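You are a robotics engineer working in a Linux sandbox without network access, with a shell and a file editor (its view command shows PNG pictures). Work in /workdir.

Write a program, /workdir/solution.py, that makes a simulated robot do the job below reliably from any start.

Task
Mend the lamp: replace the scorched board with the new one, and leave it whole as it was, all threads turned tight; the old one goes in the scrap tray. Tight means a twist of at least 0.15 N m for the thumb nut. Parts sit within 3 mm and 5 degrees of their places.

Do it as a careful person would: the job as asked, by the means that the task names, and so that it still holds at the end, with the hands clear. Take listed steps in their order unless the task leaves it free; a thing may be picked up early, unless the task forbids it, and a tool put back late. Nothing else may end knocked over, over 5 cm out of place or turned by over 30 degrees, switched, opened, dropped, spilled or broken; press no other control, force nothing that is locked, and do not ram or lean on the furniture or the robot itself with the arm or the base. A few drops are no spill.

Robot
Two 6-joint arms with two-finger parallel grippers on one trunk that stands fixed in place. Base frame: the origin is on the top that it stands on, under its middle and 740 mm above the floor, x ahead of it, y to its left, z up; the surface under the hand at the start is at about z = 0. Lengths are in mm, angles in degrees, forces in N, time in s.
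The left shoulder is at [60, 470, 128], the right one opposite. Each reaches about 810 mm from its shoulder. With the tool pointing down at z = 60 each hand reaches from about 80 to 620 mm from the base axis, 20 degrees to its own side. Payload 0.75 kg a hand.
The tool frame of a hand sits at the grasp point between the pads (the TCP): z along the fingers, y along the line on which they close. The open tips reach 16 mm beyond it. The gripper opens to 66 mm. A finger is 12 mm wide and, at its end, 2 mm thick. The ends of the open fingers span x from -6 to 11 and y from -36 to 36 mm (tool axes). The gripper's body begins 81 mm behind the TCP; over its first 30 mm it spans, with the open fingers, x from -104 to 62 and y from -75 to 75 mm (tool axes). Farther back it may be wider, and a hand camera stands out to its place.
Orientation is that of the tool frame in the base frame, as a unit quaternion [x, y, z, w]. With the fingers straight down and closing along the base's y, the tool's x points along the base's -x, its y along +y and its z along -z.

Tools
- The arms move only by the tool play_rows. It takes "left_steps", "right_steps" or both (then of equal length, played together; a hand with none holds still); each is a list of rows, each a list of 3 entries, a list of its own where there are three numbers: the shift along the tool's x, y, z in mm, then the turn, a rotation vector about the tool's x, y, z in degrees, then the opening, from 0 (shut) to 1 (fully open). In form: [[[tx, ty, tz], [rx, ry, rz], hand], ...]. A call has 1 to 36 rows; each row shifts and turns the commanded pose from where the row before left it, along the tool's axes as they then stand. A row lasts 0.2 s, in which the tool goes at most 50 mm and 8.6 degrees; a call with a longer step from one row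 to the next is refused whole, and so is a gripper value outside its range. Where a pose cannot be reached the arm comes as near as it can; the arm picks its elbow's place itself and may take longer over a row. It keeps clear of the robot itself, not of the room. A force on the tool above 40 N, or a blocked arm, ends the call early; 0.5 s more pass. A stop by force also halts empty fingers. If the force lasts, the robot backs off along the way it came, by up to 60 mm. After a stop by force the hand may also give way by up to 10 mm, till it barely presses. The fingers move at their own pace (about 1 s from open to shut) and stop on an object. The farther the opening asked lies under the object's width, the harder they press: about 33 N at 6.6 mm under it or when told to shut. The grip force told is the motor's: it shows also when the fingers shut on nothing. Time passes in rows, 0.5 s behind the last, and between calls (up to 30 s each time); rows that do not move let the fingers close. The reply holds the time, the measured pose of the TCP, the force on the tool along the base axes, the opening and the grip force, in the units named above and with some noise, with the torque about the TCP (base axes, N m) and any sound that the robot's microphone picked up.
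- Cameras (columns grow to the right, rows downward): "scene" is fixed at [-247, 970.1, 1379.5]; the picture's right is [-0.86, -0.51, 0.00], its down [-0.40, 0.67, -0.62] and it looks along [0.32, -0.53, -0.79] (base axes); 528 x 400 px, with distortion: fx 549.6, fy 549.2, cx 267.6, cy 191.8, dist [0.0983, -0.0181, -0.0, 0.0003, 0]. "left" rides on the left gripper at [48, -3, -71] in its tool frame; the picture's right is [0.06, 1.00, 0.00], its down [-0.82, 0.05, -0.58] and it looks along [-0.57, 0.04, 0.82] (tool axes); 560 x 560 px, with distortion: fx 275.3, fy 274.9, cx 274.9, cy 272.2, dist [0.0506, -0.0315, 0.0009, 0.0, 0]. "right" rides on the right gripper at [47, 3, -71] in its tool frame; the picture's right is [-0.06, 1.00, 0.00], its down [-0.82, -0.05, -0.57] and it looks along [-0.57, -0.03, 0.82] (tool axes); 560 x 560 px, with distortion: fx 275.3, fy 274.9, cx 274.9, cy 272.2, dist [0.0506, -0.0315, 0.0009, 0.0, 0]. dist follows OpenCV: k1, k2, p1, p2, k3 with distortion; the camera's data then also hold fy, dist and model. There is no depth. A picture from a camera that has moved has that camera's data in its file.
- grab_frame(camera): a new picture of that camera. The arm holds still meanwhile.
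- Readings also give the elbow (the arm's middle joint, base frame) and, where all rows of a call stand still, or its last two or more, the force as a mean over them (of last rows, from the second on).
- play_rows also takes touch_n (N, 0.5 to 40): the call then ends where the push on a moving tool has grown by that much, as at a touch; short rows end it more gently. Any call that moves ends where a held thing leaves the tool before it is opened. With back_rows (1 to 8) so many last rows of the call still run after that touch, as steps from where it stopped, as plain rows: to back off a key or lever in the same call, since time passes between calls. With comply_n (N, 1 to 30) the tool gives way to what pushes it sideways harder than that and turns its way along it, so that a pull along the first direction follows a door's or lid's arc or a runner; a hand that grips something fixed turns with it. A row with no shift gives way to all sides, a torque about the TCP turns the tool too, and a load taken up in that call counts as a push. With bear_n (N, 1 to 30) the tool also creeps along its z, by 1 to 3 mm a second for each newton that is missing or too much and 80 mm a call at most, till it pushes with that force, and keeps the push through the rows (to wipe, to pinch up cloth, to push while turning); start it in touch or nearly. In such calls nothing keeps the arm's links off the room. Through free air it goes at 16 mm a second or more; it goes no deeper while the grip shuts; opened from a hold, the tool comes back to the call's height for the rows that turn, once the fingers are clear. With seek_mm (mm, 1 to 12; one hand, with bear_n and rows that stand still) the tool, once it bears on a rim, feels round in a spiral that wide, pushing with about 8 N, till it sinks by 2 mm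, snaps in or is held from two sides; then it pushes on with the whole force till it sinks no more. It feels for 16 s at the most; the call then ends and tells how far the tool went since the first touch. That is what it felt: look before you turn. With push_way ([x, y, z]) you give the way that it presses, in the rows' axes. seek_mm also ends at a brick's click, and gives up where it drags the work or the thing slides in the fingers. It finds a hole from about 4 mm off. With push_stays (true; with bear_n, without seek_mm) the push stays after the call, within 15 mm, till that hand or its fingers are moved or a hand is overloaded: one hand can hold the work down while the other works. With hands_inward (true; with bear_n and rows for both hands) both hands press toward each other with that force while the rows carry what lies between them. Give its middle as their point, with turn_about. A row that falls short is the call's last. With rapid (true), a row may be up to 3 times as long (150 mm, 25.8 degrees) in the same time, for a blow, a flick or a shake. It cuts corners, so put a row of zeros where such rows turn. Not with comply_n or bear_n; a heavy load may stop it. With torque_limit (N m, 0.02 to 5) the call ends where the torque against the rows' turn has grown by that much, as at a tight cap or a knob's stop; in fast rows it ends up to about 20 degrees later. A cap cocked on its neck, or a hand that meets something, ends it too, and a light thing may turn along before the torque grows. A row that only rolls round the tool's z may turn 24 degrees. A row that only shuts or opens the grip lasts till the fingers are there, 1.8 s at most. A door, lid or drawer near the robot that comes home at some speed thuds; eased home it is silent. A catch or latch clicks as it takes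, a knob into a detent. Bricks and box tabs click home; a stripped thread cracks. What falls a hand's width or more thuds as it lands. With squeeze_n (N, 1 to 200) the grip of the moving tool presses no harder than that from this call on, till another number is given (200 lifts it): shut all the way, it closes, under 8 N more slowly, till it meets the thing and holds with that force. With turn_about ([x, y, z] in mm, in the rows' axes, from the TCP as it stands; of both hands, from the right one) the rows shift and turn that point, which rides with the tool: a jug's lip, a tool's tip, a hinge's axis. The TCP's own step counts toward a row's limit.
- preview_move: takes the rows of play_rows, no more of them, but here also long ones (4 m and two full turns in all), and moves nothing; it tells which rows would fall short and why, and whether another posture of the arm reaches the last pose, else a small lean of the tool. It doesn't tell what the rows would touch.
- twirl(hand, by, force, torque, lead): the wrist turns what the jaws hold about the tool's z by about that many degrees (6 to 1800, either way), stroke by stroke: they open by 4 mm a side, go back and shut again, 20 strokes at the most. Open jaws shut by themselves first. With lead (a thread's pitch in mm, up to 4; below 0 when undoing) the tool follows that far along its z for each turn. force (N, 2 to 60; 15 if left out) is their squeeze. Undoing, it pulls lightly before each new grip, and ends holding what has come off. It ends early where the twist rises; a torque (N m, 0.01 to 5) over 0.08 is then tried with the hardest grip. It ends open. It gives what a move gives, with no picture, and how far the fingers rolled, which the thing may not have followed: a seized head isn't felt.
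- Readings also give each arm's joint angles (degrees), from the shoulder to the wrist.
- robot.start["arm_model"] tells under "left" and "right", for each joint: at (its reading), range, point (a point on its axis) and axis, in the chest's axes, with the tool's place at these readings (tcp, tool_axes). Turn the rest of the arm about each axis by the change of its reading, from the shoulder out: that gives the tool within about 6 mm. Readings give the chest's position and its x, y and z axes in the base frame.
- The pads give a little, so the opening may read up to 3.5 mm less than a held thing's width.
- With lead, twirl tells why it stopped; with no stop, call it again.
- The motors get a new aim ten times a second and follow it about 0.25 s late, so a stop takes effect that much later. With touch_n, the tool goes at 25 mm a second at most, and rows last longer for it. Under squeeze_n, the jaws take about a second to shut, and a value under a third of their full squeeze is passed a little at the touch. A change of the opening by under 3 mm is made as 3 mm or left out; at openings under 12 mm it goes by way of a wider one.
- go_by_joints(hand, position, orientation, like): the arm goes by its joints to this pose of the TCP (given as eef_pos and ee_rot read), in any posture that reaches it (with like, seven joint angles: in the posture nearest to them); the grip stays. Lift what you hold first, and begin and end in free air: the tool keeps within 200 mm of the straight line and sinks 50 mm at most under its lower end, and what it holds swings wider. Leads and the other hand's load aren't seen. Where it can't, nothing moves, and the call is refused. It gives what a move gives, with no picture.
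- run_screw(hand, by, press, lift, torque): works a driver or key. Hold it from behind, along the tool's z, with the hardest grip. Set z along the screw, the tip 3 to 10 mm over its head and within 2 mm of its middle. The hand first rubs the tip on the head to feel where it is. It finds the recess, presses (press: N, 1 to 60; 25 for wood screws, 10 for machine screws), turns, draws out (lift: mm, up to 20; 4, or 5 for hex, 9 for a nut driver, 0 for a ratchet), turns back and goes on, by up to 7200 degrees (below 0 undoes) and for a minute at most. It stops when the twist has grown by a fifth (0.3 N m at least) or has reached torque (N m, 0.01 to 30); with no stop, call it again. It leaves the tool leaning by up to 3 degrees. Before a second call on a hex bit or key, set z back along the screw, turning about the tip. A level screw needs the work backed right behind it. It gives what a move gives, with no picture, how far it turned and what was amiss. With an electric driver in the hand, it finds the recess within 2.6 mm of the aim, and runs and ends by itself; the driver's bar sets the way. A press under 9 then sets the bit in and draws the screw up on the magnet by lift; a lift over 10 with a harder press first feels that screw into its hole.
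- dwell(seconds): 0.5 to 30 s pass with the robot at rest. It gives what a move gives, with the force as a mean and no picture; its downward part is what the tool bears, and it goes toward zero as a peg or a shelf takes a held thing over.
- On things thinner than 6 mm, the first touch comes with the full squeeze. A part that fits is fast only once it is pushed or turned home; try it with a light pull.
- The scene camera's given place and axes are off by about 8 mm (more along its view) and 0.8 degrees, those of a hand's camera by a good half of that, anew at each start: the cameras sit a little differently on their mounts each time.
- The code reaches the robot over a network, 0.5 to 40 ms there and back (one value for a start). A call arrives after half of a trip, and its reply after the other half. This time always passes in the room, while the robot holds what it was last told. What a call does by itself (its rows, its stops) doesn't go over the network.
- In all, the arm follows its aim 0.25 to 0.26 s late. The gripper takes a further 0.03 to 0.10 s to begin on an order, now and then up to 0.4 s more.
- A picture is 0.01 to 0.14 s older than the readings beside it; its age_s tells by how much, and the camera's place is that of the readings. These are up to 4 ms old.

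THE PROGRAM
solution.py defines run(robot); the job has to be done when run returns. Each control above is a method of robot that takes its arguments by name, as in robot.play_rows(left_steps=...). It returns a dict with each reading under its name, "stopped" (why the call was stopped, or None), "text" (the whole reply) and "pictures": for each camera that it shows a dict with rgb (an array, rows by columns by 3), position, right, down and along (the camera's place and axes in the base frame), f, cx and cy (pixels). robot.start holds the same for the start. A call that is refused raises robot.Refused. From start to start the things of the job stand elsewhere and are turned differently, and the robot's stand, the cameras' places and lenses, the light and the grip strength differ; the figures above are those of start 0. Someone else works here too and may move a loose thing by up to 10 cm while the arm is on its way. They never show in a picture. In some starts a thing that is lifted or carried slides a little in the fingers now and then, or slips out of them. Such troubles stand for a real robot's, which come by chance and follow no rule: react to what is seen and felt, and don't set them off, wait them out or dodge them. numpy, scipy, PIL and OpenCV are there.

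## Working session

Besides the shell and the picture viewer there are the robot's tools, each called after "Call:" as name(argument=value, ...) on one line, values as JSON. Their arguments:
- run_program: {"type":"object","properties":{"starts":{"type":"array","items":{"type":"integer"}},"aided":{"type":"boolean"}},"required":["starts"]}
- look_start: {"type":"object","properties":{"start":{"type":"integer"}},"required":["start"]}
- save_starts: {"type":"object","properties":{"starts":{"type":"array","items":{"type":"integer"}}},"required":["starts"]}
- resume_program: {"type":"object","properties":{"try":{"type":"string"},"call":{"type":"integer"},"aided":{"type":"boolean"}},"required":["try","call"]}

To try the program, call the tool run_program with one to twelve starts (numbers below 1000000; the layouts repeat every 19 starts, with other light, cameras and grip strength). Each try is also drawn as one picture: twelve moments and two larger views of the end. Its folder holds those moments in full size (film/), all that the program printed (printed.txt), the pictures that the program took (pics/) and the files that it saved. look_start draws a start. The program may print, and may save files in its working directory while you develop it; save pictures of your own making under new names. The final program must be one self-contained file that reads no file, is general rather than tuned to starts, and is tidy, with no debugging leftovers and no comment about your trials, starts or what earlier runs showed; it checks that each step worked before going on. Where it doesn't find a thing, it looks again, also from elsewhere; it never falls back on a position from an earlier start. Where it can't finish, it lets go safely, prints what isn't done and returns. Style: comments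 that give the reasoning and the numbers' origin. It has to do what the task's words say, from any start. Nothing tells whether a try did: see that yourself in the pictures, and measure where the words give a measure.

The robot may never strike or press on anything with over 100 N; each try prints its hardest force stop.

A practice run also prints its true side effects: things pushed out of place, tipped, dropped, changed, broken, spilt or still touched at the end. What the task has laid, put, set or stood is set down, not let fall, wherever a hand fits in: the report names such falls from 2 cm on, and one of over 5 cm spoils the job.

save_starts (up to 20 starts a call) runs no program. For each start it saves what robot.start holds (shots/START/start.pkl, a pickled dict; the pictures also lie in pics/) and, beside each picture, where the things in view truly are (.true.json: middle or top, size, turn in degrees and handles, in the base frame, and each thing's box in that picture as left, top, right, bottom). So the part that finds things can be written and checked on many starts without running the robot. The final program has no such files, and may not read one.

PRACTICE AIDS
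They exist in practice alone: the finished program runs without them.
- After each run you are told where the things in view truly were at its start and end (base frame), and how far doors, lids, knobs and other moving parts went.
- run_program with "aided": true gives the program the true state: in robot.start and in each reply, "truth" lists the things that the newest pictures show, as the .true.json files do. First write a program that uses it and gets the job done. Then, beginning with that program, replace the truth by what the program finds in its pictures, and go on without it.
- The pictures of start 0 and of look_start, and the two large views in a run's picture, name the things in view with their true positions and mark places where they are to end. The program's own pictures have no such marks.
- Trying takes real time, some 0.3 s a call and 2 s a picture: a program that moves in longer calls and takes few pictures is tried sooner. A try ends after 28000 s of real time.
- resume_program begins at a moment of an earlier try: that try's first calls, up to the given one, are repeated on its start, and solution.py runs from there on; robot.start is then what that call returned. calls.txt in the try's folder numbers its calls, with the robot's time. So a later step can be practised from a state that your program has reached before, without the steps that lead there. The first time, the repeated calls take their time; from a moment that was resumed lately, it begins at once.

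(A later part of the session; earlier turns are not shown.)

```bash
cd /workdir && wc -l src/*.py && cat build.py
```

```text
   98 src/a_base.py
  252 src/b_vision.py
  162 src/c_parts.py
  294 src/d_arm.py
   78 src/e_table.py
  717 src/f_job.py
 1601 total
import sys,glob
s=''.join(open(f).read() for f in sorted(glob.glob('/workdir/src/*.py')))
open('/workdir/lib.py','w').write(s+open('/workdir/dev.py').read())
if len(sys.argv)>1: s+=open('/workdir/dev.py').read()+'\n'+''.join(open(a).read() for a in sys.argv[1:])
else: s=''.join(l for l in s.splitlines(True) if '#DBG' not in l)
open('/workdir/solution.py','w').write(s)
compile(s,'solution.py','exec')
```

```bash
cd /workdir && cat src/f_job.py
```

```text
# ---------------------------------------------------------------- the job

GRIP_Z = 18.0  # of the TCP over a part's underside: the fingertips then end 2 mm above what it lies on
NUT_HOME, NUT_LOOSE = 55.0, 61.0  # a nut's underside when tight, and on the stud's unthreaded end
CLEAR_OF_NUT = 38.0  # an opening with 8 mm to spare on either side, for the lamp creeps by up to 4 mm
SQUEEZE = 3
STROKE = 155.0  # the wrist rolls 175 degrees either way; on the left arm a rising angle undoes a nut
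THREAD = 2020.0  # degrees: a nut rises by 1 mm a turn, and by 5.6 mm in all

# Grips, the plain one first: mm off the part's middle, mm less deep, degrees askew, and which side is up.
MAKESHIFTS = sorted(itertools.product((0, -15, 15, -35, 35), (0, 3, 6, 9), (0, -7, 7, -14, 14), (0, -90, 90, 180)),
                    key=lambda grip: np.abs(grip) @ [1 / 15, 1 / 3, 1 / 7, 1 / 90])

# How far a part may lie off its expected pose: mm along and degrees about its own axes.
LEVEL, ON_THREAD, ASKEW = (4, 4, 1.5, 0.15, 0.15, 3), (4, 4, 3, 0.1, 0.1, 0.1), (10, 10, 10, 4, 4, 4)
FALLEN = (10, 10, 15, 15, 8, 5)
IN_FINGERS = (4, 1, 3, 1, 5, 1)  # the pads leave it free to slide and to turn between them
WIDE = (16, 10, 6, 3, 2, 2)

# Hand poses (see Arm.post) from which the camera covers the arm's part of the table, over all that stands there.
SURVEY = ((370, 45, 340, 20), (370, 70, 340, 20), (200, 85, 320, 0), (200, 45, 320, 0),
          (230, 15, 320, 0), (200, -15, 320, 0), (370, 5, 340, 20))


class Job:
    def __init__(self, robot):
        self.left, self.right = Arm(robot, "left"), Arm(robot, "right")
        self.case = Part("lamp case", [CASE_BOX], case_edges, 360)
        self.old = Part("scorched board", [BOARD_BOX], board_edges, 180, is_white, BOARD_ENDS, board_askew)
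        self.new = Part("new board", [BOARD_BOX], board_edges, 180, is_green, BOARD_MIDDLE, board_askew)
        self.reflector = Part("reflector", REFLECTOR_BARS, reflector_edges, 180, is_white, None, reflector_askew)
        self.lens = Part("lens", [FLANGE_BOX, DOME_BOX], lens_edges, 360, is_red, None, lens_edges)
        self.nuts = [Part(name, [NUT_BOX], nut_edges, 15) for name in ("first nut", "second nut")]
        self.tray = Part("scrap tray", TRAY_WALLS, tray_edges, 180, is_yellow, [TRAY_BOX])
        self.parts = [self.case, self.old, self.new, self.reflector, self.lens, self.tray] + self.nuts
        self.seats = {self.old: shift(z=CASE_TOP), self.reflector: shift(z=CASE_TOP), self.lens: shift(z=50),
                      self.nuts[0]: shift(-STUD_X, 0, NUT_HOME), self.nuts[1]: shift(STUD_X, 0, NUT_HOME)}
        for part, seat in self.seats.items():
            part.on, part.local = self.case, seat
        self.seats[self.new] = self.seats[self.old]
        self.wound = dict.fromkeys(self.nuts, THREAD)  # degrees by which each nut is turned on
        self.between = Part("room for passing a board from hand to hand", [((0, 0, 0), (130, 110, 0))], None, 180)
        self.between.put(shift(250))
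        self.table = None
        self.slides = []  # by which arm, where along it and from where the lamp was slid

    # ------------------------------------------------------------ seeing

    def known(self):
        return [part for part in self.parts if part.local is not None and (part.on is not self.case or self.case.local is not None)]

    def lying(self, but=None):
        return [part for part in self.known() if part.on is None and part is not but]

    def load(self, arm):
        return next((part for part in self.parts if part.on is arm), None)

    def fit(self, picture, part, guess, sigma, reaches=(10, 6, 3, 2, 2), alone=False, start=None):
        """Fit a part with (unless alone) all that sits on it, leaving out the edges that other parts hide."""
        poses = {other: inv(guess) @ other.pose for other in self.known()}
        poses.update({other: other.local for other in self.parts if other.on is part})
        poses[part] = np.eye(4)

        def edges(eye):
            rows = []
            for one, at in poses.items():
                if one is part or (one.on is part and not alone):
                    covers = [(inv(at) @ pose, other.boxes) for other, pose in poses.items()
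                              if other is not one and (guess @ pose)[2, 3] > (guess @ at)[2, 3] - 1]
                    own_eye = apply(inv(at), eye)
                    own = (sigma in (ASKEW, FALLEN) and one is part and one.edges_askew) or one.edges
                    rows.append(placed(unhidden(own(own_eye), own_eye, covers), at))
            return np.vstack(rows)

        return fit_pose([(one, one.pose, edges) for one in np.atleast_1d(picture)], guess, sigma, reaches, start)

    def hunt(self, picture, part, guess, sigma, reaches=(10, 6, 3, 2, 2), jolts=()):
        """Edges may catch on their neighbours: a doubtful fit starts again a little off, till none is better."""
        best = self.fit(picture, part, guess, sigma, reaches)
        loose = np.diag(sigma * TO_RADIANS)[np.array(sigma) >= 3]
        jolts = list(jolts) + [twist(side * row) for row in loose for side in (-1.3, 1.3)]
        for _ in range(4):
            if best.share > SURE:
                break
            better = max(self.fit(picture, part, guess, sigma, reaches, start=best.pose @ jolt) for jolt in jolts)
            if better.share * better.count < 1.05 * best.share * best.count + 1:
                break
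            best = better
        return best

    def see(self, picture, part):
        """Bring a resting part's pose up to date. False if the picture does not show it near there."""
        askew = tilt_of(part.pose) > 0.5
        threaded = part in self.nuts and part.on is self.case
        fit = self.hunt(picture, part, part.pose, ASKEW if askew else ON_THREAD if threaded else LEVEL)
        # In poor light fewer edges show; they will do if they lie just where they were expected.
        if fit.share < (0.4 if np.linalg.norm(gap(fit.pose, part.pose)[:3]) < 2 else GOOD):
            return False
        if part is self.case:  # what sits on it has 0.75 mm of play, so its own edges have the last word
            fit = self.fit(picture, part, fit.pose, (0.5, 0.5, 0.1, 0.1, 0.1, 0.2), (2, 2), alone=True)
        part.put(fit.pose if askew else levelled(fit.pose, fit.pose[2, 3]), part.on)
        return True

    def spot(self, picture, part, around, span, sigma=LEVEL):
        """Search a picture for a part within span of around and at its height: first by colour, then by its edges."""
        mark = self.lens if part is self.case and self.lens.on is part else part
        top = around[2, 3] + mark.size[2] - 2 + (mark.local[2, 3] if mark is not part else 0)
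        others = [(other.pose, other.boxes) for other in self.known()
                  if other.on in (self.left, self.right) or (other is not part and other.edges is part.edges)]
        guess, score = find_patch(picture, mark.colour, mark.patch, shift(*around[:2, 3], top), span,
                                  range(0, min(180, part.period), 5), others)
        if score < 0.25:
            return Fit(around)
        guess = flat(*guess[:2, 3], yaw_of(around) + wrap(yaw_of(guess) - yaw_of(around), 180), around[2, 3])
        # The colour leaves a part's place uncertain lengthwise when an end is hidden.
        best = self.hunt(picture, part, guess, sigma, WIDE, [shift(along * mark.size[0]) for along in (-0.1, 0.1)])
        if mark is self.lens:  # only the lens tells its ends apart
            best = max(best, self.fit(picture, part, best.pose @ spin("z", 180), sigma, (6, 3, 2, 2)))
        return best

    def view(self, arm, place, height, angle, lean=0.0):
        """A picture of place from height, turned by angle from the arm's outward direction."""
        lean += np.interp(arm.out(place), (130, 260, 380, 630), (-25, 0, 0, 28))  # keeps the wrist within its reach
        ahead = 0.27 * height - 30  # 15 degrees ahead of the camera is clear of the fingers
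        aside = 120 if self.load(arm) else 0
        arm.rise()
        arm.move(arm.facing(place, 40, lean) @ spin("z", angle) @ shift(-ahead, aside, height - 40) @ DOWN, rest=1)
        return arm.look()

    def sweep(self, arm):
        """Pictures of the arm's part of the table, one after the other."""
        arm.rise()
        for post in SURVEY:
            arm.move(arm.post(*post), rest=1)
            yield arm.look()

    def spot_anywhere(self, pictures, part, sigma=LEVEL):
        fits = [self.spot(picture, part, shift(*picture.hand[:2, 3]), 400, sigma) for picture in pictures]
        return max([fit for fit in fits if fit.share > GOOD] or fits)

    def spot_fallen(self, pictures, part):
        """Search for a part that may lean on something or lie on it. Only views from several sides tell such poses apart."""
        others = [(other.pose, other.boxes) for other in self.known() if other is not part]
        whole = [((0, 0, 0), part.size / 2)]
        fits = []
        for picture, z in itertools.product(pictures, (15, 45)):
            for colour, boxes, covers in ((part.colour, part.patch, []), (is_other, whole, others)):
                middle, score = find_patch(picture, colour, boxes, shift(*part.pose[:2, 3], z), 160, range(0, 180, 5), covers)
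                for pitch, roll in itertools.product((-12, 0, 12), range(-100, 101, 25)) if score > 0.15 else ():
                    guess = middle @ spin("y", pitch) @ spin("x", roll) @ shift(z=-part.size[2] / 2)
                    fits.append(self.fit(picture, part, guess, FALLEN, WIDE))
        best, centre = (0, Fit(part.pose)), shift(z=part.size[2] / 2)
        for fit, angle, flip in itertools.product(sorted(fits, reverse=True)[:8], range(0, part.period, 180), (0, 180)):
            guess = fit.pose @ centre @ spin("z", angle) @ spin("x", flip) @ inv(centre)
            pose = self.fit(pictures, part, guess, FALLEN, WIDE).pose
            each = [self.fit(picture, part, pose, ASKEW, (3, 2)) for picture in pictures]
            share, count = np.mean([one.share for one in each]), sum(one.count for one in each)
            # Face down a part has fewer edges to bear out; the reflector is the same either way, and counts as face up.
            best = max(best, (share ** 3 * count * (1 + 0.1 * np.sign(pose[2, 2])), Fit(pose, share, count)))
        return best[1]

    def search(self, arm, part):
        """Find a part that is not where it was: from above its last place, from two sides, then everywhere."""
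        pictures, fit = [], Fit(None)
        for angle in (0, 70, -70) if part.local is not None else ():
            pictures.append(self.view(arm, part.pose, 270, angle))
            fit = max(fit, self.spot(pictures[-1], part, levelled(part.pose, 0), 160), key=lambda fit: fit.share)
            if fit.share > (SURE if part.edges_askew else GOOD):
                break
        else:
            fallen = self.spot_fallen(pictures, part) if part.edges_askew and pictures else fit
            if fallen.share > max(GOOD, fit.share):
                return part.put(fallen.pose)
        if fit.share < GOOD:
            fit = self.spot_anywhere(list(self.sweep(arm)), part)
        if fit.share < GOOD:
            raise Mishap("the %s is not to be seen" % part.name)
        part.put(levelled(fit.pose, 0))

    def find(self, arm, part, hover):
        """Bring the hand to hover(), a pose that depends on the part's, with the part in sight."""
        for _ in range(4):
            before = part.pose
            arm.travel(hover())
            if not self.see(arm.look(), part):
                self.search(arm, self.case if part.on is self.case else part)
            elif apart(before, part.pose) < 8:
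                return
        raise Mishap("the %s is not where it should be" % part.name)

    def sight_past(self, arm, part, pose, ahead, aside, above):
        """A load hides what is under it, so the part that it goes to is sighted from beside the hand's pose there."""
        hover = min((pose @ DOWN @ shift(ahead, y, above) @ DOWN for y in (-aside, aside)), key=arm.out)
        hover = inv(part.pose) @ hover
        self.find(arm, part, lambda: part.pose @ hover)

    def calibrate(self, arm, part):
        """Look at a part from five sides, and learn from that where the hand truly is. Returns the pictures."""
        pictures, views = [], []
        for along, height, angle, lean in ((0, 230, 0, 0), (-40, 180, 80, 0), (40, 190, -80, 0),
                                           (40, 170, 35, 8), (-40, 160, -35, -5)):
            pictures.append(self.view(arm, part.pose @ shift(along), height, angle, lean))
            fit = self.spot(pictures[-1], part, part.pose, 130, ASKEW)
            if fit.share > GOOD:
                views.append((pictures[-1], fit))
                part.put(levelled(fit.pose, 0))
        # A view that hides the lettering may take the lamp the wrong way round.
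        views = [(picture, fit) for picture, fit in views if fit.pose[:3, 0] @ max(v[1] for v in views).pose[:3, 0] > 0]
        pose = arm.calibrate(views) if len(views) >= 4 else None
        if pose is None:
            raise Mishap("the views of the %s do not agree" % part.name)
        part.put(pose)
        return pictures

    def get_ready(self, arm, part):
        """Find a part with an arm that is not yet calibrated, and calibrate the arm on it."""
        if arm.mount_firmness is None:
            arm.find_mount()
        pictures = list(self.sweep(arm))
        fit = self.spot_anywhere(pictures, part, ASKEW)
        if fit.share < GOOD:
            raise Mishap("the %s is not to be seen" % part.name)
        part.put(levelled(fit.pose, 0))
        pictures += self.calibrate(arm, part)
        for picture in pictures:
            picture.hand = arm.forward(picture.joints + arm.offsets)
            picture.pose = picture.hand @ arm.mount
        return pictures

    def survey(self):
        for arm in (self.right, self.left):
            arm.anchor()
            arm.withdraw()
        pictures = self.get_ready(self.left, self.case)
        for part in (self.new, self.tray):
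            fit = self.spot_anywhere(pictures[:len(SURVEY)], part)
            if fit.share > GOOD:
                part.put(levelled(fit.pose, 0))
        if self.new.local is None:
            self.search(self.left, self.new)
        self.table = Table(pictures, [self.case, self.new])

    def hand_over(self, arm):
        """Make way for an arm; the right one learns its offsets at the tray, which stands on its side."""
        (self.left if arm is self.right else self.right).withdraw()
        if not arm.calibrated:
            self.get_ready(arm, self.tray)

    # ------------------------------------------------------------ gripping and setting down

    def shut_on(self, arm, name, width):
        """The pads give by up to 3.5 mm; a part held askew is a little wider."""
        arm.grip(0)
        if not width - 4 < arm.width < width + 3:
< truncated lines 257-414 >
...           grip = self.approach(arm, part)
                arm.settle(part.pose @ grip, 0.7, 1.0, part.size[0] / 2, 4)
                self.shut_on(arm, part.name, part.width(grip))
                if not self.lift(arm, part):
                    raise Mishap("the %s does not come off" % part.name)
            if tilt_of(part.local @ DOWN) < 6 and abs(part.local[0, 3]) < 12:
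                return self.check_load(arm, part)
            self.put_right(arm, part)
        raise Mishap("the %s cannot be gripped squarely" % part.name)

    def lower(self, arm, part, place, heights, stride, slack):
        """Lower the held part to these heights over place, and see at each that nothing holds either end up."""
        for height in heights:
            arm.move(shift(z=height) @ place @ inv(part.local), stride, 1)
            self.check_load(arm, part)
            ends = apply(part.pose, np.outer([-0.4, 0.4], [part.size[0], 0, 0]))
            print("lower", part.name, height, ends[:, 2] - place[2, 3], gap(shift(z=max(height, 0)) @ place, part.pose) * D)  #DBG
            if ends[:, 2].max() - place[2, 3] > max(height, 0) + slack:
                return False
        return True

    def let_go(self, arm, part, by=18.0):
        pose = part.pose
        arm.grip(arm.width + by)
        part.put(pose)
        arm.move(arm.aimed @ shift(z=-45), 8, 1)

    def set_down(self, arm, part, place):
        """Set the held part down on a level place, pressing on by 1.5 mm so that it is sure to rest."""
        places = [place @ spin("z", angle) for angle in range(0, 360, min(part.period, 180))]
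        place = places[arm.handiest([place @ inv(part.local) for place in places])]
        arm.travel(shift(z=30) @ place @ inv(part.local))
        self.check_load(arm, part)
        if not self.lower(arm, part, place, (6, -1.5), 4, 4.5):
            self.table.bare &= ~self.table.under(place, part.size, 20)
            raise Mishap("something lies under the " + part.name)
        self.let_go(arm, part)
        part.put(place)
        if not self.see(arm.look(), part):
            raise Mishap("the %s does not lie where it was put" % part.name)

    def lay_aside(self, part, out, bearing):
        """Take a part off the lamp and lay it on the left arm's own side, near a post of that arm."""
        self.hold(self.left, part)
        place = self.table.place_for(part, self.lying() + [self.between], [self.left], self.left.post(out, bearing, 0))
        self.set_down(self.left, part, place)

    def seat(self, part, seat, tips):
        """Put a part over the pins or studs that end at the height tips, down to seat in the case's frame."""
        arm, case = self.left, self.case
        self.hold(arm, part)
        seats = [seat @ spin("z", angle) for angle in range(0, 360, part.period)]
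        seat = seats[arm.handiest([case.pose @ seat @ inv(part.local) for seat in seats])]
        depth = tips - seat[2, 3]

        def over(height):
            return case.pose @ seat @ shift(z=height) @ inv(part.local)

        if part in self.nuts:
            self.sight_past(arm, case, over(0), 14, 0, 31)
        else:
            self.sight_past(arm, case, over(0), -77, 75, TRAVEL_Z - GRIP_Z - seat[2, 3])
        self.check_load(arm, part)
        arm.travel(over(depth + 4))
        self.check_load(arm, part)
        # Any move lands up to 0.8 mm off, which is all the play there is: so the aim is mended again on the tips.
        arm.settle(over(depth + 3), 0.6, 1.0, 0.45 * part.size[0])
        arm.settle(over(depth - 1.5), 0.45, 2.0, 0.45 * part.size[0], 4)
        # A nut that stands on the stud's chamfer is only 2.4 mm too high.
        heights, slack = ((-1.5,), 1.5) if part in self.nuts else ((depth - 8.5, -1.5), 4.3)
        if not self.lower(arm, part, case.pose @ seat, heights, 2, slack):
            raise Mishap("the %s does not go on" % part.name)
        self.let_go(arm, part)
        part.put(case.pose @ seat, case)
        picture = arm.look()
        if not (self.see(picture, case) and self.see(picture, part) and apart(part.local, seat) < 2.5):
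            part.put(part.pose)
            raise Mishap("the %s does not sit in its place" % part.name)
        part.local = seat

    # ------------------------------------------------------------ the nuts

    def follow_hand(self, nut):
        """A nut is round, so its axes are kept along the hand's."""
        nut.put(flat(*nut.pose[:2, 3], yaw_of(self.left.pose) + 180, nut.pose[2, 3]), self.case)

    def regrip(self, nut, roll, ahead=0.0):
        """Open, roll the wrist back, and shut on the nut again where the camera now shows it.

        The pads' middle lies 2 mm off the wrist's axis; gripped there (ahead), the nut bears a harder twist."""
        arm = self.left
        arm.grip(CLEAR_OF_NUT)
        arm.roll(roll)
        self.follow_hand(nut)
        if not self.see(arm.look(), nut):
            raise Mishap("the %s is not between the fingers" % nut.name)
        arm.settle(nut.pose @ shift(ahead, 0, GRIP_Z) @ DOWN, 0.9, 1.5, 5, 3)
        self.shut_on(arm, nut.name, 22)
        print("regrip", round(nut.local[2, 3], 1), arm.width, gap(nut.pose @ shift(0, 0, GRIP_Z) @ DOWN, arm.pose)[:3])  #DBG

    def wind(self, nut, roll, **options):
        """Turn the gripped nut till the wrist reads roll, and count the turn. False if it was stopped early."""
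        before = self.left.joints[5]
        done = self.left.roll(roll, **options)
        self.wound[nut] += before - (roll if done else self.left.joints[5])
        self.follow_hand(nut)
        return done

    def undo(self, nut):
        """Turn a nut off. Once free it may topple off the stud, so it is lifted without being let go."""
        arm = self.left
        self.approach(arm, nut)
        self.regrip(nut, 0, 2.0)
        self.wind(nut, 40, step=7)
        for _ in range(12):
            self.regrip(nut, -STROKE)
            self.wind(nut, STROKE)
            if self.wound[nut] < 0 and self.lift(arm, nut):
                return
        raise Mishap("the %s does not come off" % nut.name)

    def take_off(self, nut):
        if nut.on is self.case:
            self.bring_within_reach()
            self.undo(nut)
        self.lay_aside(nut, 270, -10)

    def is_tight(self, nut):
        """Turn on in small steps and read the twist that the nut bears.

        Once home it stiffens by about 0.017 N m a degree, and the wrist's friction adds up to 0.07 N m to the
        reading. So 0.26 read is well over the 0.15 asked; so is 0.18 three times running, when the pads slip."""
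        arm = self.left
        self.regrip(nut, arm.joints[5] if arm.joints[5] > -100 else 0, 2.0)
        twists = []
        for _ in range(12):
            arm.roll(arm.aim[5] - 3, rest=4)
            twists.append(arm.reply["left_wrist_torque"][2])
            print("   tw", twists[-1], "lag", round(arm.joints[5] - arm.command[5], 2), "at", round(arm.joints[5], 1), arm.width, arm.reply["left_ft_force"])  #DBG
            if twists[-1] >= 0.26 or min(twists[-3:] + [0] * (len(twists) < 3)) >= 0.18:
                break
        print("twists", twists, arm.width)  #DBG
        return twists[-1] >= 0.18

    def put_on(self, nut):
        arm, seat = self.left, self.seats[nut]
        if nut.on is not self.case:
            self.seat(nut, raised(seat, NUT_LOOSE), STUD_TOP)
            self.wound[nut] = 0.0
        self.approach(arm, nut)
        for _ in range(16):
            self.regrip(nut, STROKE)
            if nut.local[2, 3] > NUT_LOOSE - 1.5:  # a light push lets the thread catch
                arm.move(shift(z=-1.5) @ arm.aimed)
            # A stop comes 0.25 s late, so the strokes that may bring the nut home go slowly.
            if not self.wind(nut, -STROKE, step=23 if self.wound[nut] < THREAD - 400 else 7, torque_limit=0.15):
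                arm.grip(CLEAR_OF_NUT)
                arm.anchor()
                if self.is_tight(nut):
                    break
        else:
            raise Mishap("the %s does not get tight" % nut.name)
        arm.grip(CLEAR_OF_NUT)
        arm.rise()
        print("wound", self.wound[nut], nut.local[2, 3])  #DBG
        if self.wound[nut] < THREAD - 360 and nut.local[2, 3] > NUT_HOME + 1:
            self.undo(nut)
            raise Mishap("the %s binds before it is home" % nut.name)
        nut.local = seat

    # ------------------------------------------------------------ the lamp as a whole

    def slide(self, arm, along, place):
        """Take the closed lamp by lens and reflector, along mm from its middle, and slide it over the table to place."""
        case = self.case
        self.hand_over(arm)
        grips = [shift(along, 0, 55) @ spin("z", angle) @ DOWN for angle in (0, 180)]
        grip = grips[arm.handiest([case.pose @ grip for grip in grips])]
        arm.grip(OPEN, 0)
        for attempt in range(5):  # it pivots between the narrow pads, so it may need a second grip
            self.find(arm, case, lambda: shift(z=55) @ case.pose @ grip)
            if apart(case.pose, place) < 8 + 2 * attempt and abs(wrap(yaw_of(case.pose) - yaw_of(place))) < 4 + attempt:
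                return self.hand_over(self.left)
            arm.move(case.pose @ grip, 10, 1)
            self.shut_on(arm, "lamp", 52)
            try:
                arm.drag(place @ grip)
            finally:
                case.put(levelled(arm.pose @ inv(grip), 0))
                arm.grip(OPEN)
        raise Mishap("the lamp does not slide")

    def bring_within_reach(self):
        """Slide the lamp, by as little as will do, to where the left hand works well at both studs."""
        def within_reach(pose, spare=20):
            return all(NEAR + spare < self.left.out(pose @ shift(x)) < FAR - spare for x in (-STUD_X, STUD_X))

        lamp = self.case.pose
        if within_reach(lamp, 0):
            return
        places = list(itertools.islice(self.table.slides(self.case, self.lying(self.case), within_reach, range(-30, 31, 10)), 200))
        for arm, place, along in itertools.product((self.left, self.right), places, (0, -45, 45)):
            if all(NEAR < arm.out(pose @ shift(along)) < FARTHEST for pose in (lamp, place)):
                print("slide", arm.side, along, untwist(lamp) * D, untwist(place) * D)  #DBG
                self.slides.append((arm, along, lamp))
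                self.slide(arm, along, place)
                self.calibrate(self.left, self.case)
                return
        raise Mishap("the lamp cannot be brought within reach")

    def slide_back(self):
        while self.slides:
            self.slide(*self.slides[-1])
            self.slides.pop()

    def scrap(self):
        """Lay the old board in the tray: by the left hand if that reaches it, else by the right."""
        arm, old, tray = self.left, self.old, self.tray
        if tray.local is None or old.on is self.right or arm.out(tray.pose) > FAR - 10:
            if old.on is arm or (old.on is not self.right and self.right.out(old.pose) > FARTHEST):
                self.hand_over(arm)
                self.hold(arm, old)
                self.set_down(arm, old, self.table.place_for(old, self.lying(), [arm, self.right], shift(250), FARTHEST - 10))
            arm = self.right
        if old.on is not arm:
            self.hand_over(arm)
        self.hold(arm, old)
        places = [spin("z", angle) @ shift(z=TRAY_FLOOR) for angle in (0, 180)]
        place = places[arm.handiest([tray.pose @ place @ inv(old.local) for place in places])]
        self.sight_past(arm, tray, tray.pose @ place @ inv(old.local), -70, 60, 110)
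        self.set_down(arm, old, tray.pose @ place)
        if apart(old.pose, tray.pose) > 25:
            raise Mishap("the %s is not in the tray" % old.name)
        self.hand_over(self.left)

    def finish(self):
        self.left.grip(OPEN)
        if not self.see(self.view(self.left, self.case.pose, 200, 0), self.case):
            self.search(self.left, self.case)
        self.left.withdraw()

    # ------------------------------------------------------------ the order of work

    def steps(self):
        first, second = self.nuts
        return [("find the lamp and the new board", self.survey),
                ("take off the first nut", lambda: self.take_off(first)),
                ("take off the second nut", lambda: self.take_off(second)),
                ("take off the lens", lambda: self.lay_aside(self.lens, 420, 0)),
                ("take off the reflector", lambda: self.lay_aside(self.reflector, 360, 25)),
                ("lay the scorched board in the scrap tray", self.scrap),
                ("fit the new board", lambda: self.seat(self.new, self.seats[self.new], PIN_TOP)),
                ("put back the reflector", lambda: self.seat(self.reflector, self.seats[self.reflector], STUD_TOP)),
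                ("put back the lens", lambda: self.seat(self.lens, self.seats[self.lens], STUD_TOP)),
                ("turn the first nut tight", lambda: self.put_on(first)),
                ("turn the second nut tight", lambda: self.put_on(second)),
                ("slide the lamp back to its place", self.slide_back),
                ("look the lamp over", self.finish)]

    def recover(self):
        """After a mishap: note what has left the fingers, and lift the hands clear."""
        for arm in (self.left, self.right):
            load = self.load(arm)
            with contextlib.suppress(Mishap):  # the next try begins by rising too
                arm.anchor()
                if load:
                    arm.grip(0)
                    if arm.width < load.width(inv(load.local)) - 5:
                        load.put(levelled(load.pose, 0))
                if not self.load(arm):
                    arm.grip(max(arm.width + 12, CLEAR_OF_NUT))
                arm.rise()

    def give_up(self):
        """Put down what the hands hold, if need be by touch alone, and take them away."""
        for arm in (self.left, self.right):
            with contextlib.suppress(Mishap):
                if self.load(arm):
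                    self.set_down(arm, self.load(arm), self.table.place_for(self.load(arm), self.lying(), [arm], arm.pose))
            with contextlib.suppress(Mishap):
                if self.load(arm):
                    arm.move(levelled(self.load(arm).pose, -2) @ inv(self.load(arm).local), 4, touch_n=15)
                    self.let_go(arm, self.load(arm))
                arm.withdraw()


def run(robot):
    job = Job(robot)
    steps = job.steps()
    mishaps = 0
    while steps and mishaps < 6:
        name, step = steps[0]
        try:
            step()
            steps, mishaps = steps[1:], 0
        except (Mishap, robot.Refused) as mishap:
            print("Could not %s: %s." % (name, mishap))
            mishaps += 1
            job.recover()
    if steps:
        job.give_up()
        print("Not done: " + "; ".join(name for name, _ in steps) + ".")
    else:
        print("The lamp is mended.")
```

```bash
cd /workdir && sed -n 250,420p src/f_job.py
```

```text
    # ------------------------------------------------------------ gripping and setting down

    def shut_on(self, arm, name, width):
        """The pads give by up to 3.5 mm; a part held askew is a little wider."""
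        arm.grip(0)
        if not width - 4 < arm.width < width + 3:
            arm.grip(width + 16)
            raise Mishap("the fingers missed the " + name)

    def check_load(self, arm, part):
        """See how the part sits in the fingers now, for it may have slid down by some millimetres.

        It cannot be anywhere else, so a third of its edges will do, as with a white part over a white ground."""
        picture = arm.look()
        if arm.width < part.size[1] - 5:
            raise Mishap("the %s has left the fingers" % part.name)
        fit = self.hunt(picture, part, part.pose, IN_FINGERS, (6, 3, 2, 2), [shift(z=-7.5)])
        if fit.share < 0.33:
            raise Mishap("the %s is not to be seen in the fingers" % part.name)
        part.put(fit.pose, arm)
        return picture

    def has_room(self, arm, part, pose, grip, spare):
        """Whether the open hand can come to grip, with the part at pose, and keep spare mm from all else."""
        hand = pose @ grip
        if hand[2, 2] > -0.6 or not NEAREST + 2 * spare < arm.out(hand @ shift(z=-WRIST)) < FARTHEST + 8 - 2 * spare:
            return False
        points = apply(hand, hand_points(part.width(grip) + 14))
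        ground = min(0, apply(pose, part.corners())[:, 2].min())
        others = [(other.pose, other.boxes) for other in self.known() if other is not part]
        return points[:, 2].min() > ground + min(spare, 1) and not covered(apply(hand, (0, 0, -9999)), points, others, spare).any()

    def grips(self, arm, part, pose, spare=1.5, makeshifts=MAKESHIFTS):
        """The best kind of grip that there is room for, as poses of the hand in the part's frame."""
        for along, less, askew, side in makeshifts if part.edges_askew else makeshifts[:1]:
            wide, high = part.size[:0:-1] if side % 180 else part.size[1:]
            bite = (11 if side % 180 else high - GRIP_Z + TIP_Z) - less
            if bite - wide / 2 * np.sin(np.radians(abs(askew))) > 4:  # on both sides
                above = shift(along, 0, part.size[2] / 2) @ spin("x", side + askew) @ shift(z=high / 2 - bite + TIP_Z)
                grips = [above @ spin("z", angle) @ DOWN for angle in range(0, 360, min(part.period, 180))]
                grips = [grip for grip in grips if part.on is self.case or self.has_room(arm, part, pose, grip, spare)]
                if grips:
                    return grips
        return []

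    def draw(self, arm, part):
        """Where no grip is to be had, press the shut fingertips on the part's middle and draw it over the table."""
        lean = np.interp(arm.out(part.pose), (NEAREST, NEAR + 20, FAR - 20, FARTHEST), (-18, 0, 0, 25))

        def over(pose, height):
            return arm.facing(pose, part.size[2] + height, lean) @ shift(z=TIP_Z) @ DOWN

        arm.rise()
        arm.grip(OPEN, 0)
        self.find(arm, part, lambda: over(part.pose, 70))
        if self.grips(arm, part, part.pose):
            return
        plain = [grip for grip in MAKESHIFTS if not any(grip[:3])]
        place = next(self.table.slides(part, self.lying(part), lambda pose: self.grips(arm, part, pose, 15, plain), (0,)), None)
        if place is None or apply(part.pose, part.corners())[:, 2].max() > part.size[2] + 9:
            raise Mishap("the %s cannot be got at" % part.name)
        arm.grip(0)
        arm.move(over(part.pose, 6), 10, 1)
        arm.settle(over(part.pose, 4), 2.0, 1.5, tries=3)
        arm.move(over(part.pose, -4), 2, 1)  # the soft joints make some 5 N of this
        arm.move(over(place, -4), 6, 1)
        print("drawn", gap(over(place, 0), arm.pose) * D, arm.reply[arm.side + "_ft_force"])  #DBG
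        part.put(place)
        arm.move(over(place, 70), 10)
        arm.grip(OPEN)
        self.find(arm, part, lambda: over(part.pose, 70))

    def approach(self, arm, part):
        """Bring the open fingers round a part's middle. Returns the hand's pose in the part's frame."""
        for _ in range(4):
            grips = self.grips(arm, part, part.pose)
            if not grips:
                self.draw(arm, part)
                continue
            grip = grips[arm.handiest([part.pose @ grip for grip in grips])]
            arm.rise()
            arm.grip(part.width(grip) + 14, 0)
            self.find(arm, part, lambda: part.pose @ grip @ shift(z=-50))
            if part.on is self.case or self.has_room(arm, part, part.pose, grip, 0):
                arm.move(part.pose @ grip, 10, 1)
                if not self.see(arm.look(), part):
                    raise Mishap("the %s is not between the fingers" % part.name)
                return grip
        raise Mishap("the fingers have no room at the " + part.name)

    def lift(self, arm, part):
        """Lift the gripped part. False if it stays fast: the soft arm then makes at most 6.5 of the first 12 mm."""
        start = arm.pose
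        if part.on is self.case:
            arm.move(shift(z=12) @ start, 3, 1)
            print("lift", part.name, gap(arm.pose, start) * D, arm.reply[arm.side + "_ft_force"])  #DBG
            if arm.pose[2, 3] - start[2, 3] < 8.5:
                arm.move(start, 3, 1)
                return False
        part.put(arm.pose @ inv(start) @ part.pose, arm)
        arm.move(shift(z=40) @ start, 6, 1)
        if tilt_of(start @ DOWN) > 4:
            arm.move(levelled(start, TRAVEL_Z + 40) @ spin("x", 180), 10, 1)
        return True

    def turn_over(self, arm, part):
        """Turn a part that lies on its face end over end. Held lightly by one end, it swings between the pads."""
        self.find(arm, part, lambda: levelled(part.pose, 70) @ self.left_right(arm, part))
        place = levelled(part.pose, 0)
        facing = self.left_right(arm, part)
        half, length = part.size[0] / 2, part.size[0] - 14

        def over(foot, angle, press=0.0):
            """The hand's pose where the part rises at angle from its free end, which stands at foot."""
            return place @ shift(foot, 0, 8 - press) @ spin("y", -angle) @ shift(length) @ spin("y", angle) @ facing

        start = place @ shift(length - half, 0, GRIP_Z) @ facing
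        arm.travel(shift(z=40) @ start)
        arm.move(start, 10, 1)
        arm.grip(0, 8, squeeze_n=SQUEEZE)
        arm.move(over(0, 60), 12, 2)
        arm.look()  #DBG
        for angle in range(70, 121, 10):
            arm.move(over(0, angle, 8), 10)
            print("   over", angle, gap(over(0, angle), arm.pose)[:3], arm.width, arm.reply[arm.side + "_ft_force"])  #DBG
        arm.look()  #DBG
        arm.grip(0, 3, squeeze_n=200)
        arm.move(over(0, 120, -20), 10)
        arm.move(over(half, 120, -20), 15)
        for angle in range(120, 171, 10):
            arm.move(over(half, angle), 10)
        arm.move(place @ shift(half - length, 0, GRIP_Z + 1) @ facing, 6, 1)
        arm.look()  #DBG
        self.let_go(arm, part)
        part.put(place @ spin("z", 180))

    def left_right(self, arm, part):
        facings = [DOWN, spin("z", 180) @ DOWN]
        return facings[arm.handiest([levelled(part.pose, 70) @ facing for facing in facings])]

    def put_right(self, arm, part):
        """Lay a part that is held askew on bare table. The hand leans by 45 degrees at most; from there it rolls flat."""
        roll = np.degrees(np.arctan2(*inv(part.local)[1:3, 2] * [1, -1]))
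        face_down = abs(roll) > 135
        place = self.table.place_for(part, self.lying(), [arm], arm.pose, FAR - 40 - face_down * part.size[0] / 2)
        poses = []
        for angle in (0, 180):
            pose = place @ spin("z", angle) @ spin("x", np.clip(wrap(roll - 180 * face_down), -45, 45) - roll)
            points = np.vstack([part.corners(), apply(inv(part.local), hand_points(OPEN))])
            poses.append(shift(z=1 - apply(pose, points)[:, 2].min()) @ pose)
        poses = [pose for pose in poses if self.has_room(arm, part, pose, inv(part.local), 0)] or poses
        pose = poses[arm.handiest([pose @ inv(part.local) for pose in poses])]
        arm.travel(raised(pose @ inv(part.local), TRAVEL_Z + 40))
        arm.move(shift(z=-2) @ pose @ inv(part.local), 8, 1)
        self.let_go(arm, part, OPEN)  # half open, the fingers would jam it between them
        part.put(levelled(pose, part.size[2] * face_down) @ spin("x", 180 * face_down))
        if face_down:
            self.turn_over(arm, part)

    def hold(self, arm, part):
        """Get the part into the hand, by its middle and squarely."""
        for _ in range(4):
            if part.on is not arm:
                grip = self.approach(arm, part)
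                arm.settle(part.pose @ grip, 0.7, 1.0, part.size[0] / 2, 4)
                self.shut_on(arm, part.name, part.width(grip))
                if not self.lift(arm, part):
                    raise Mishap("the %s does not come off" % part.name)
            if tilt_of(part.local @ DOWN) < 6 and abs(part.local[0, 3]) < 12:
                return self.check_load(arm, part)
```

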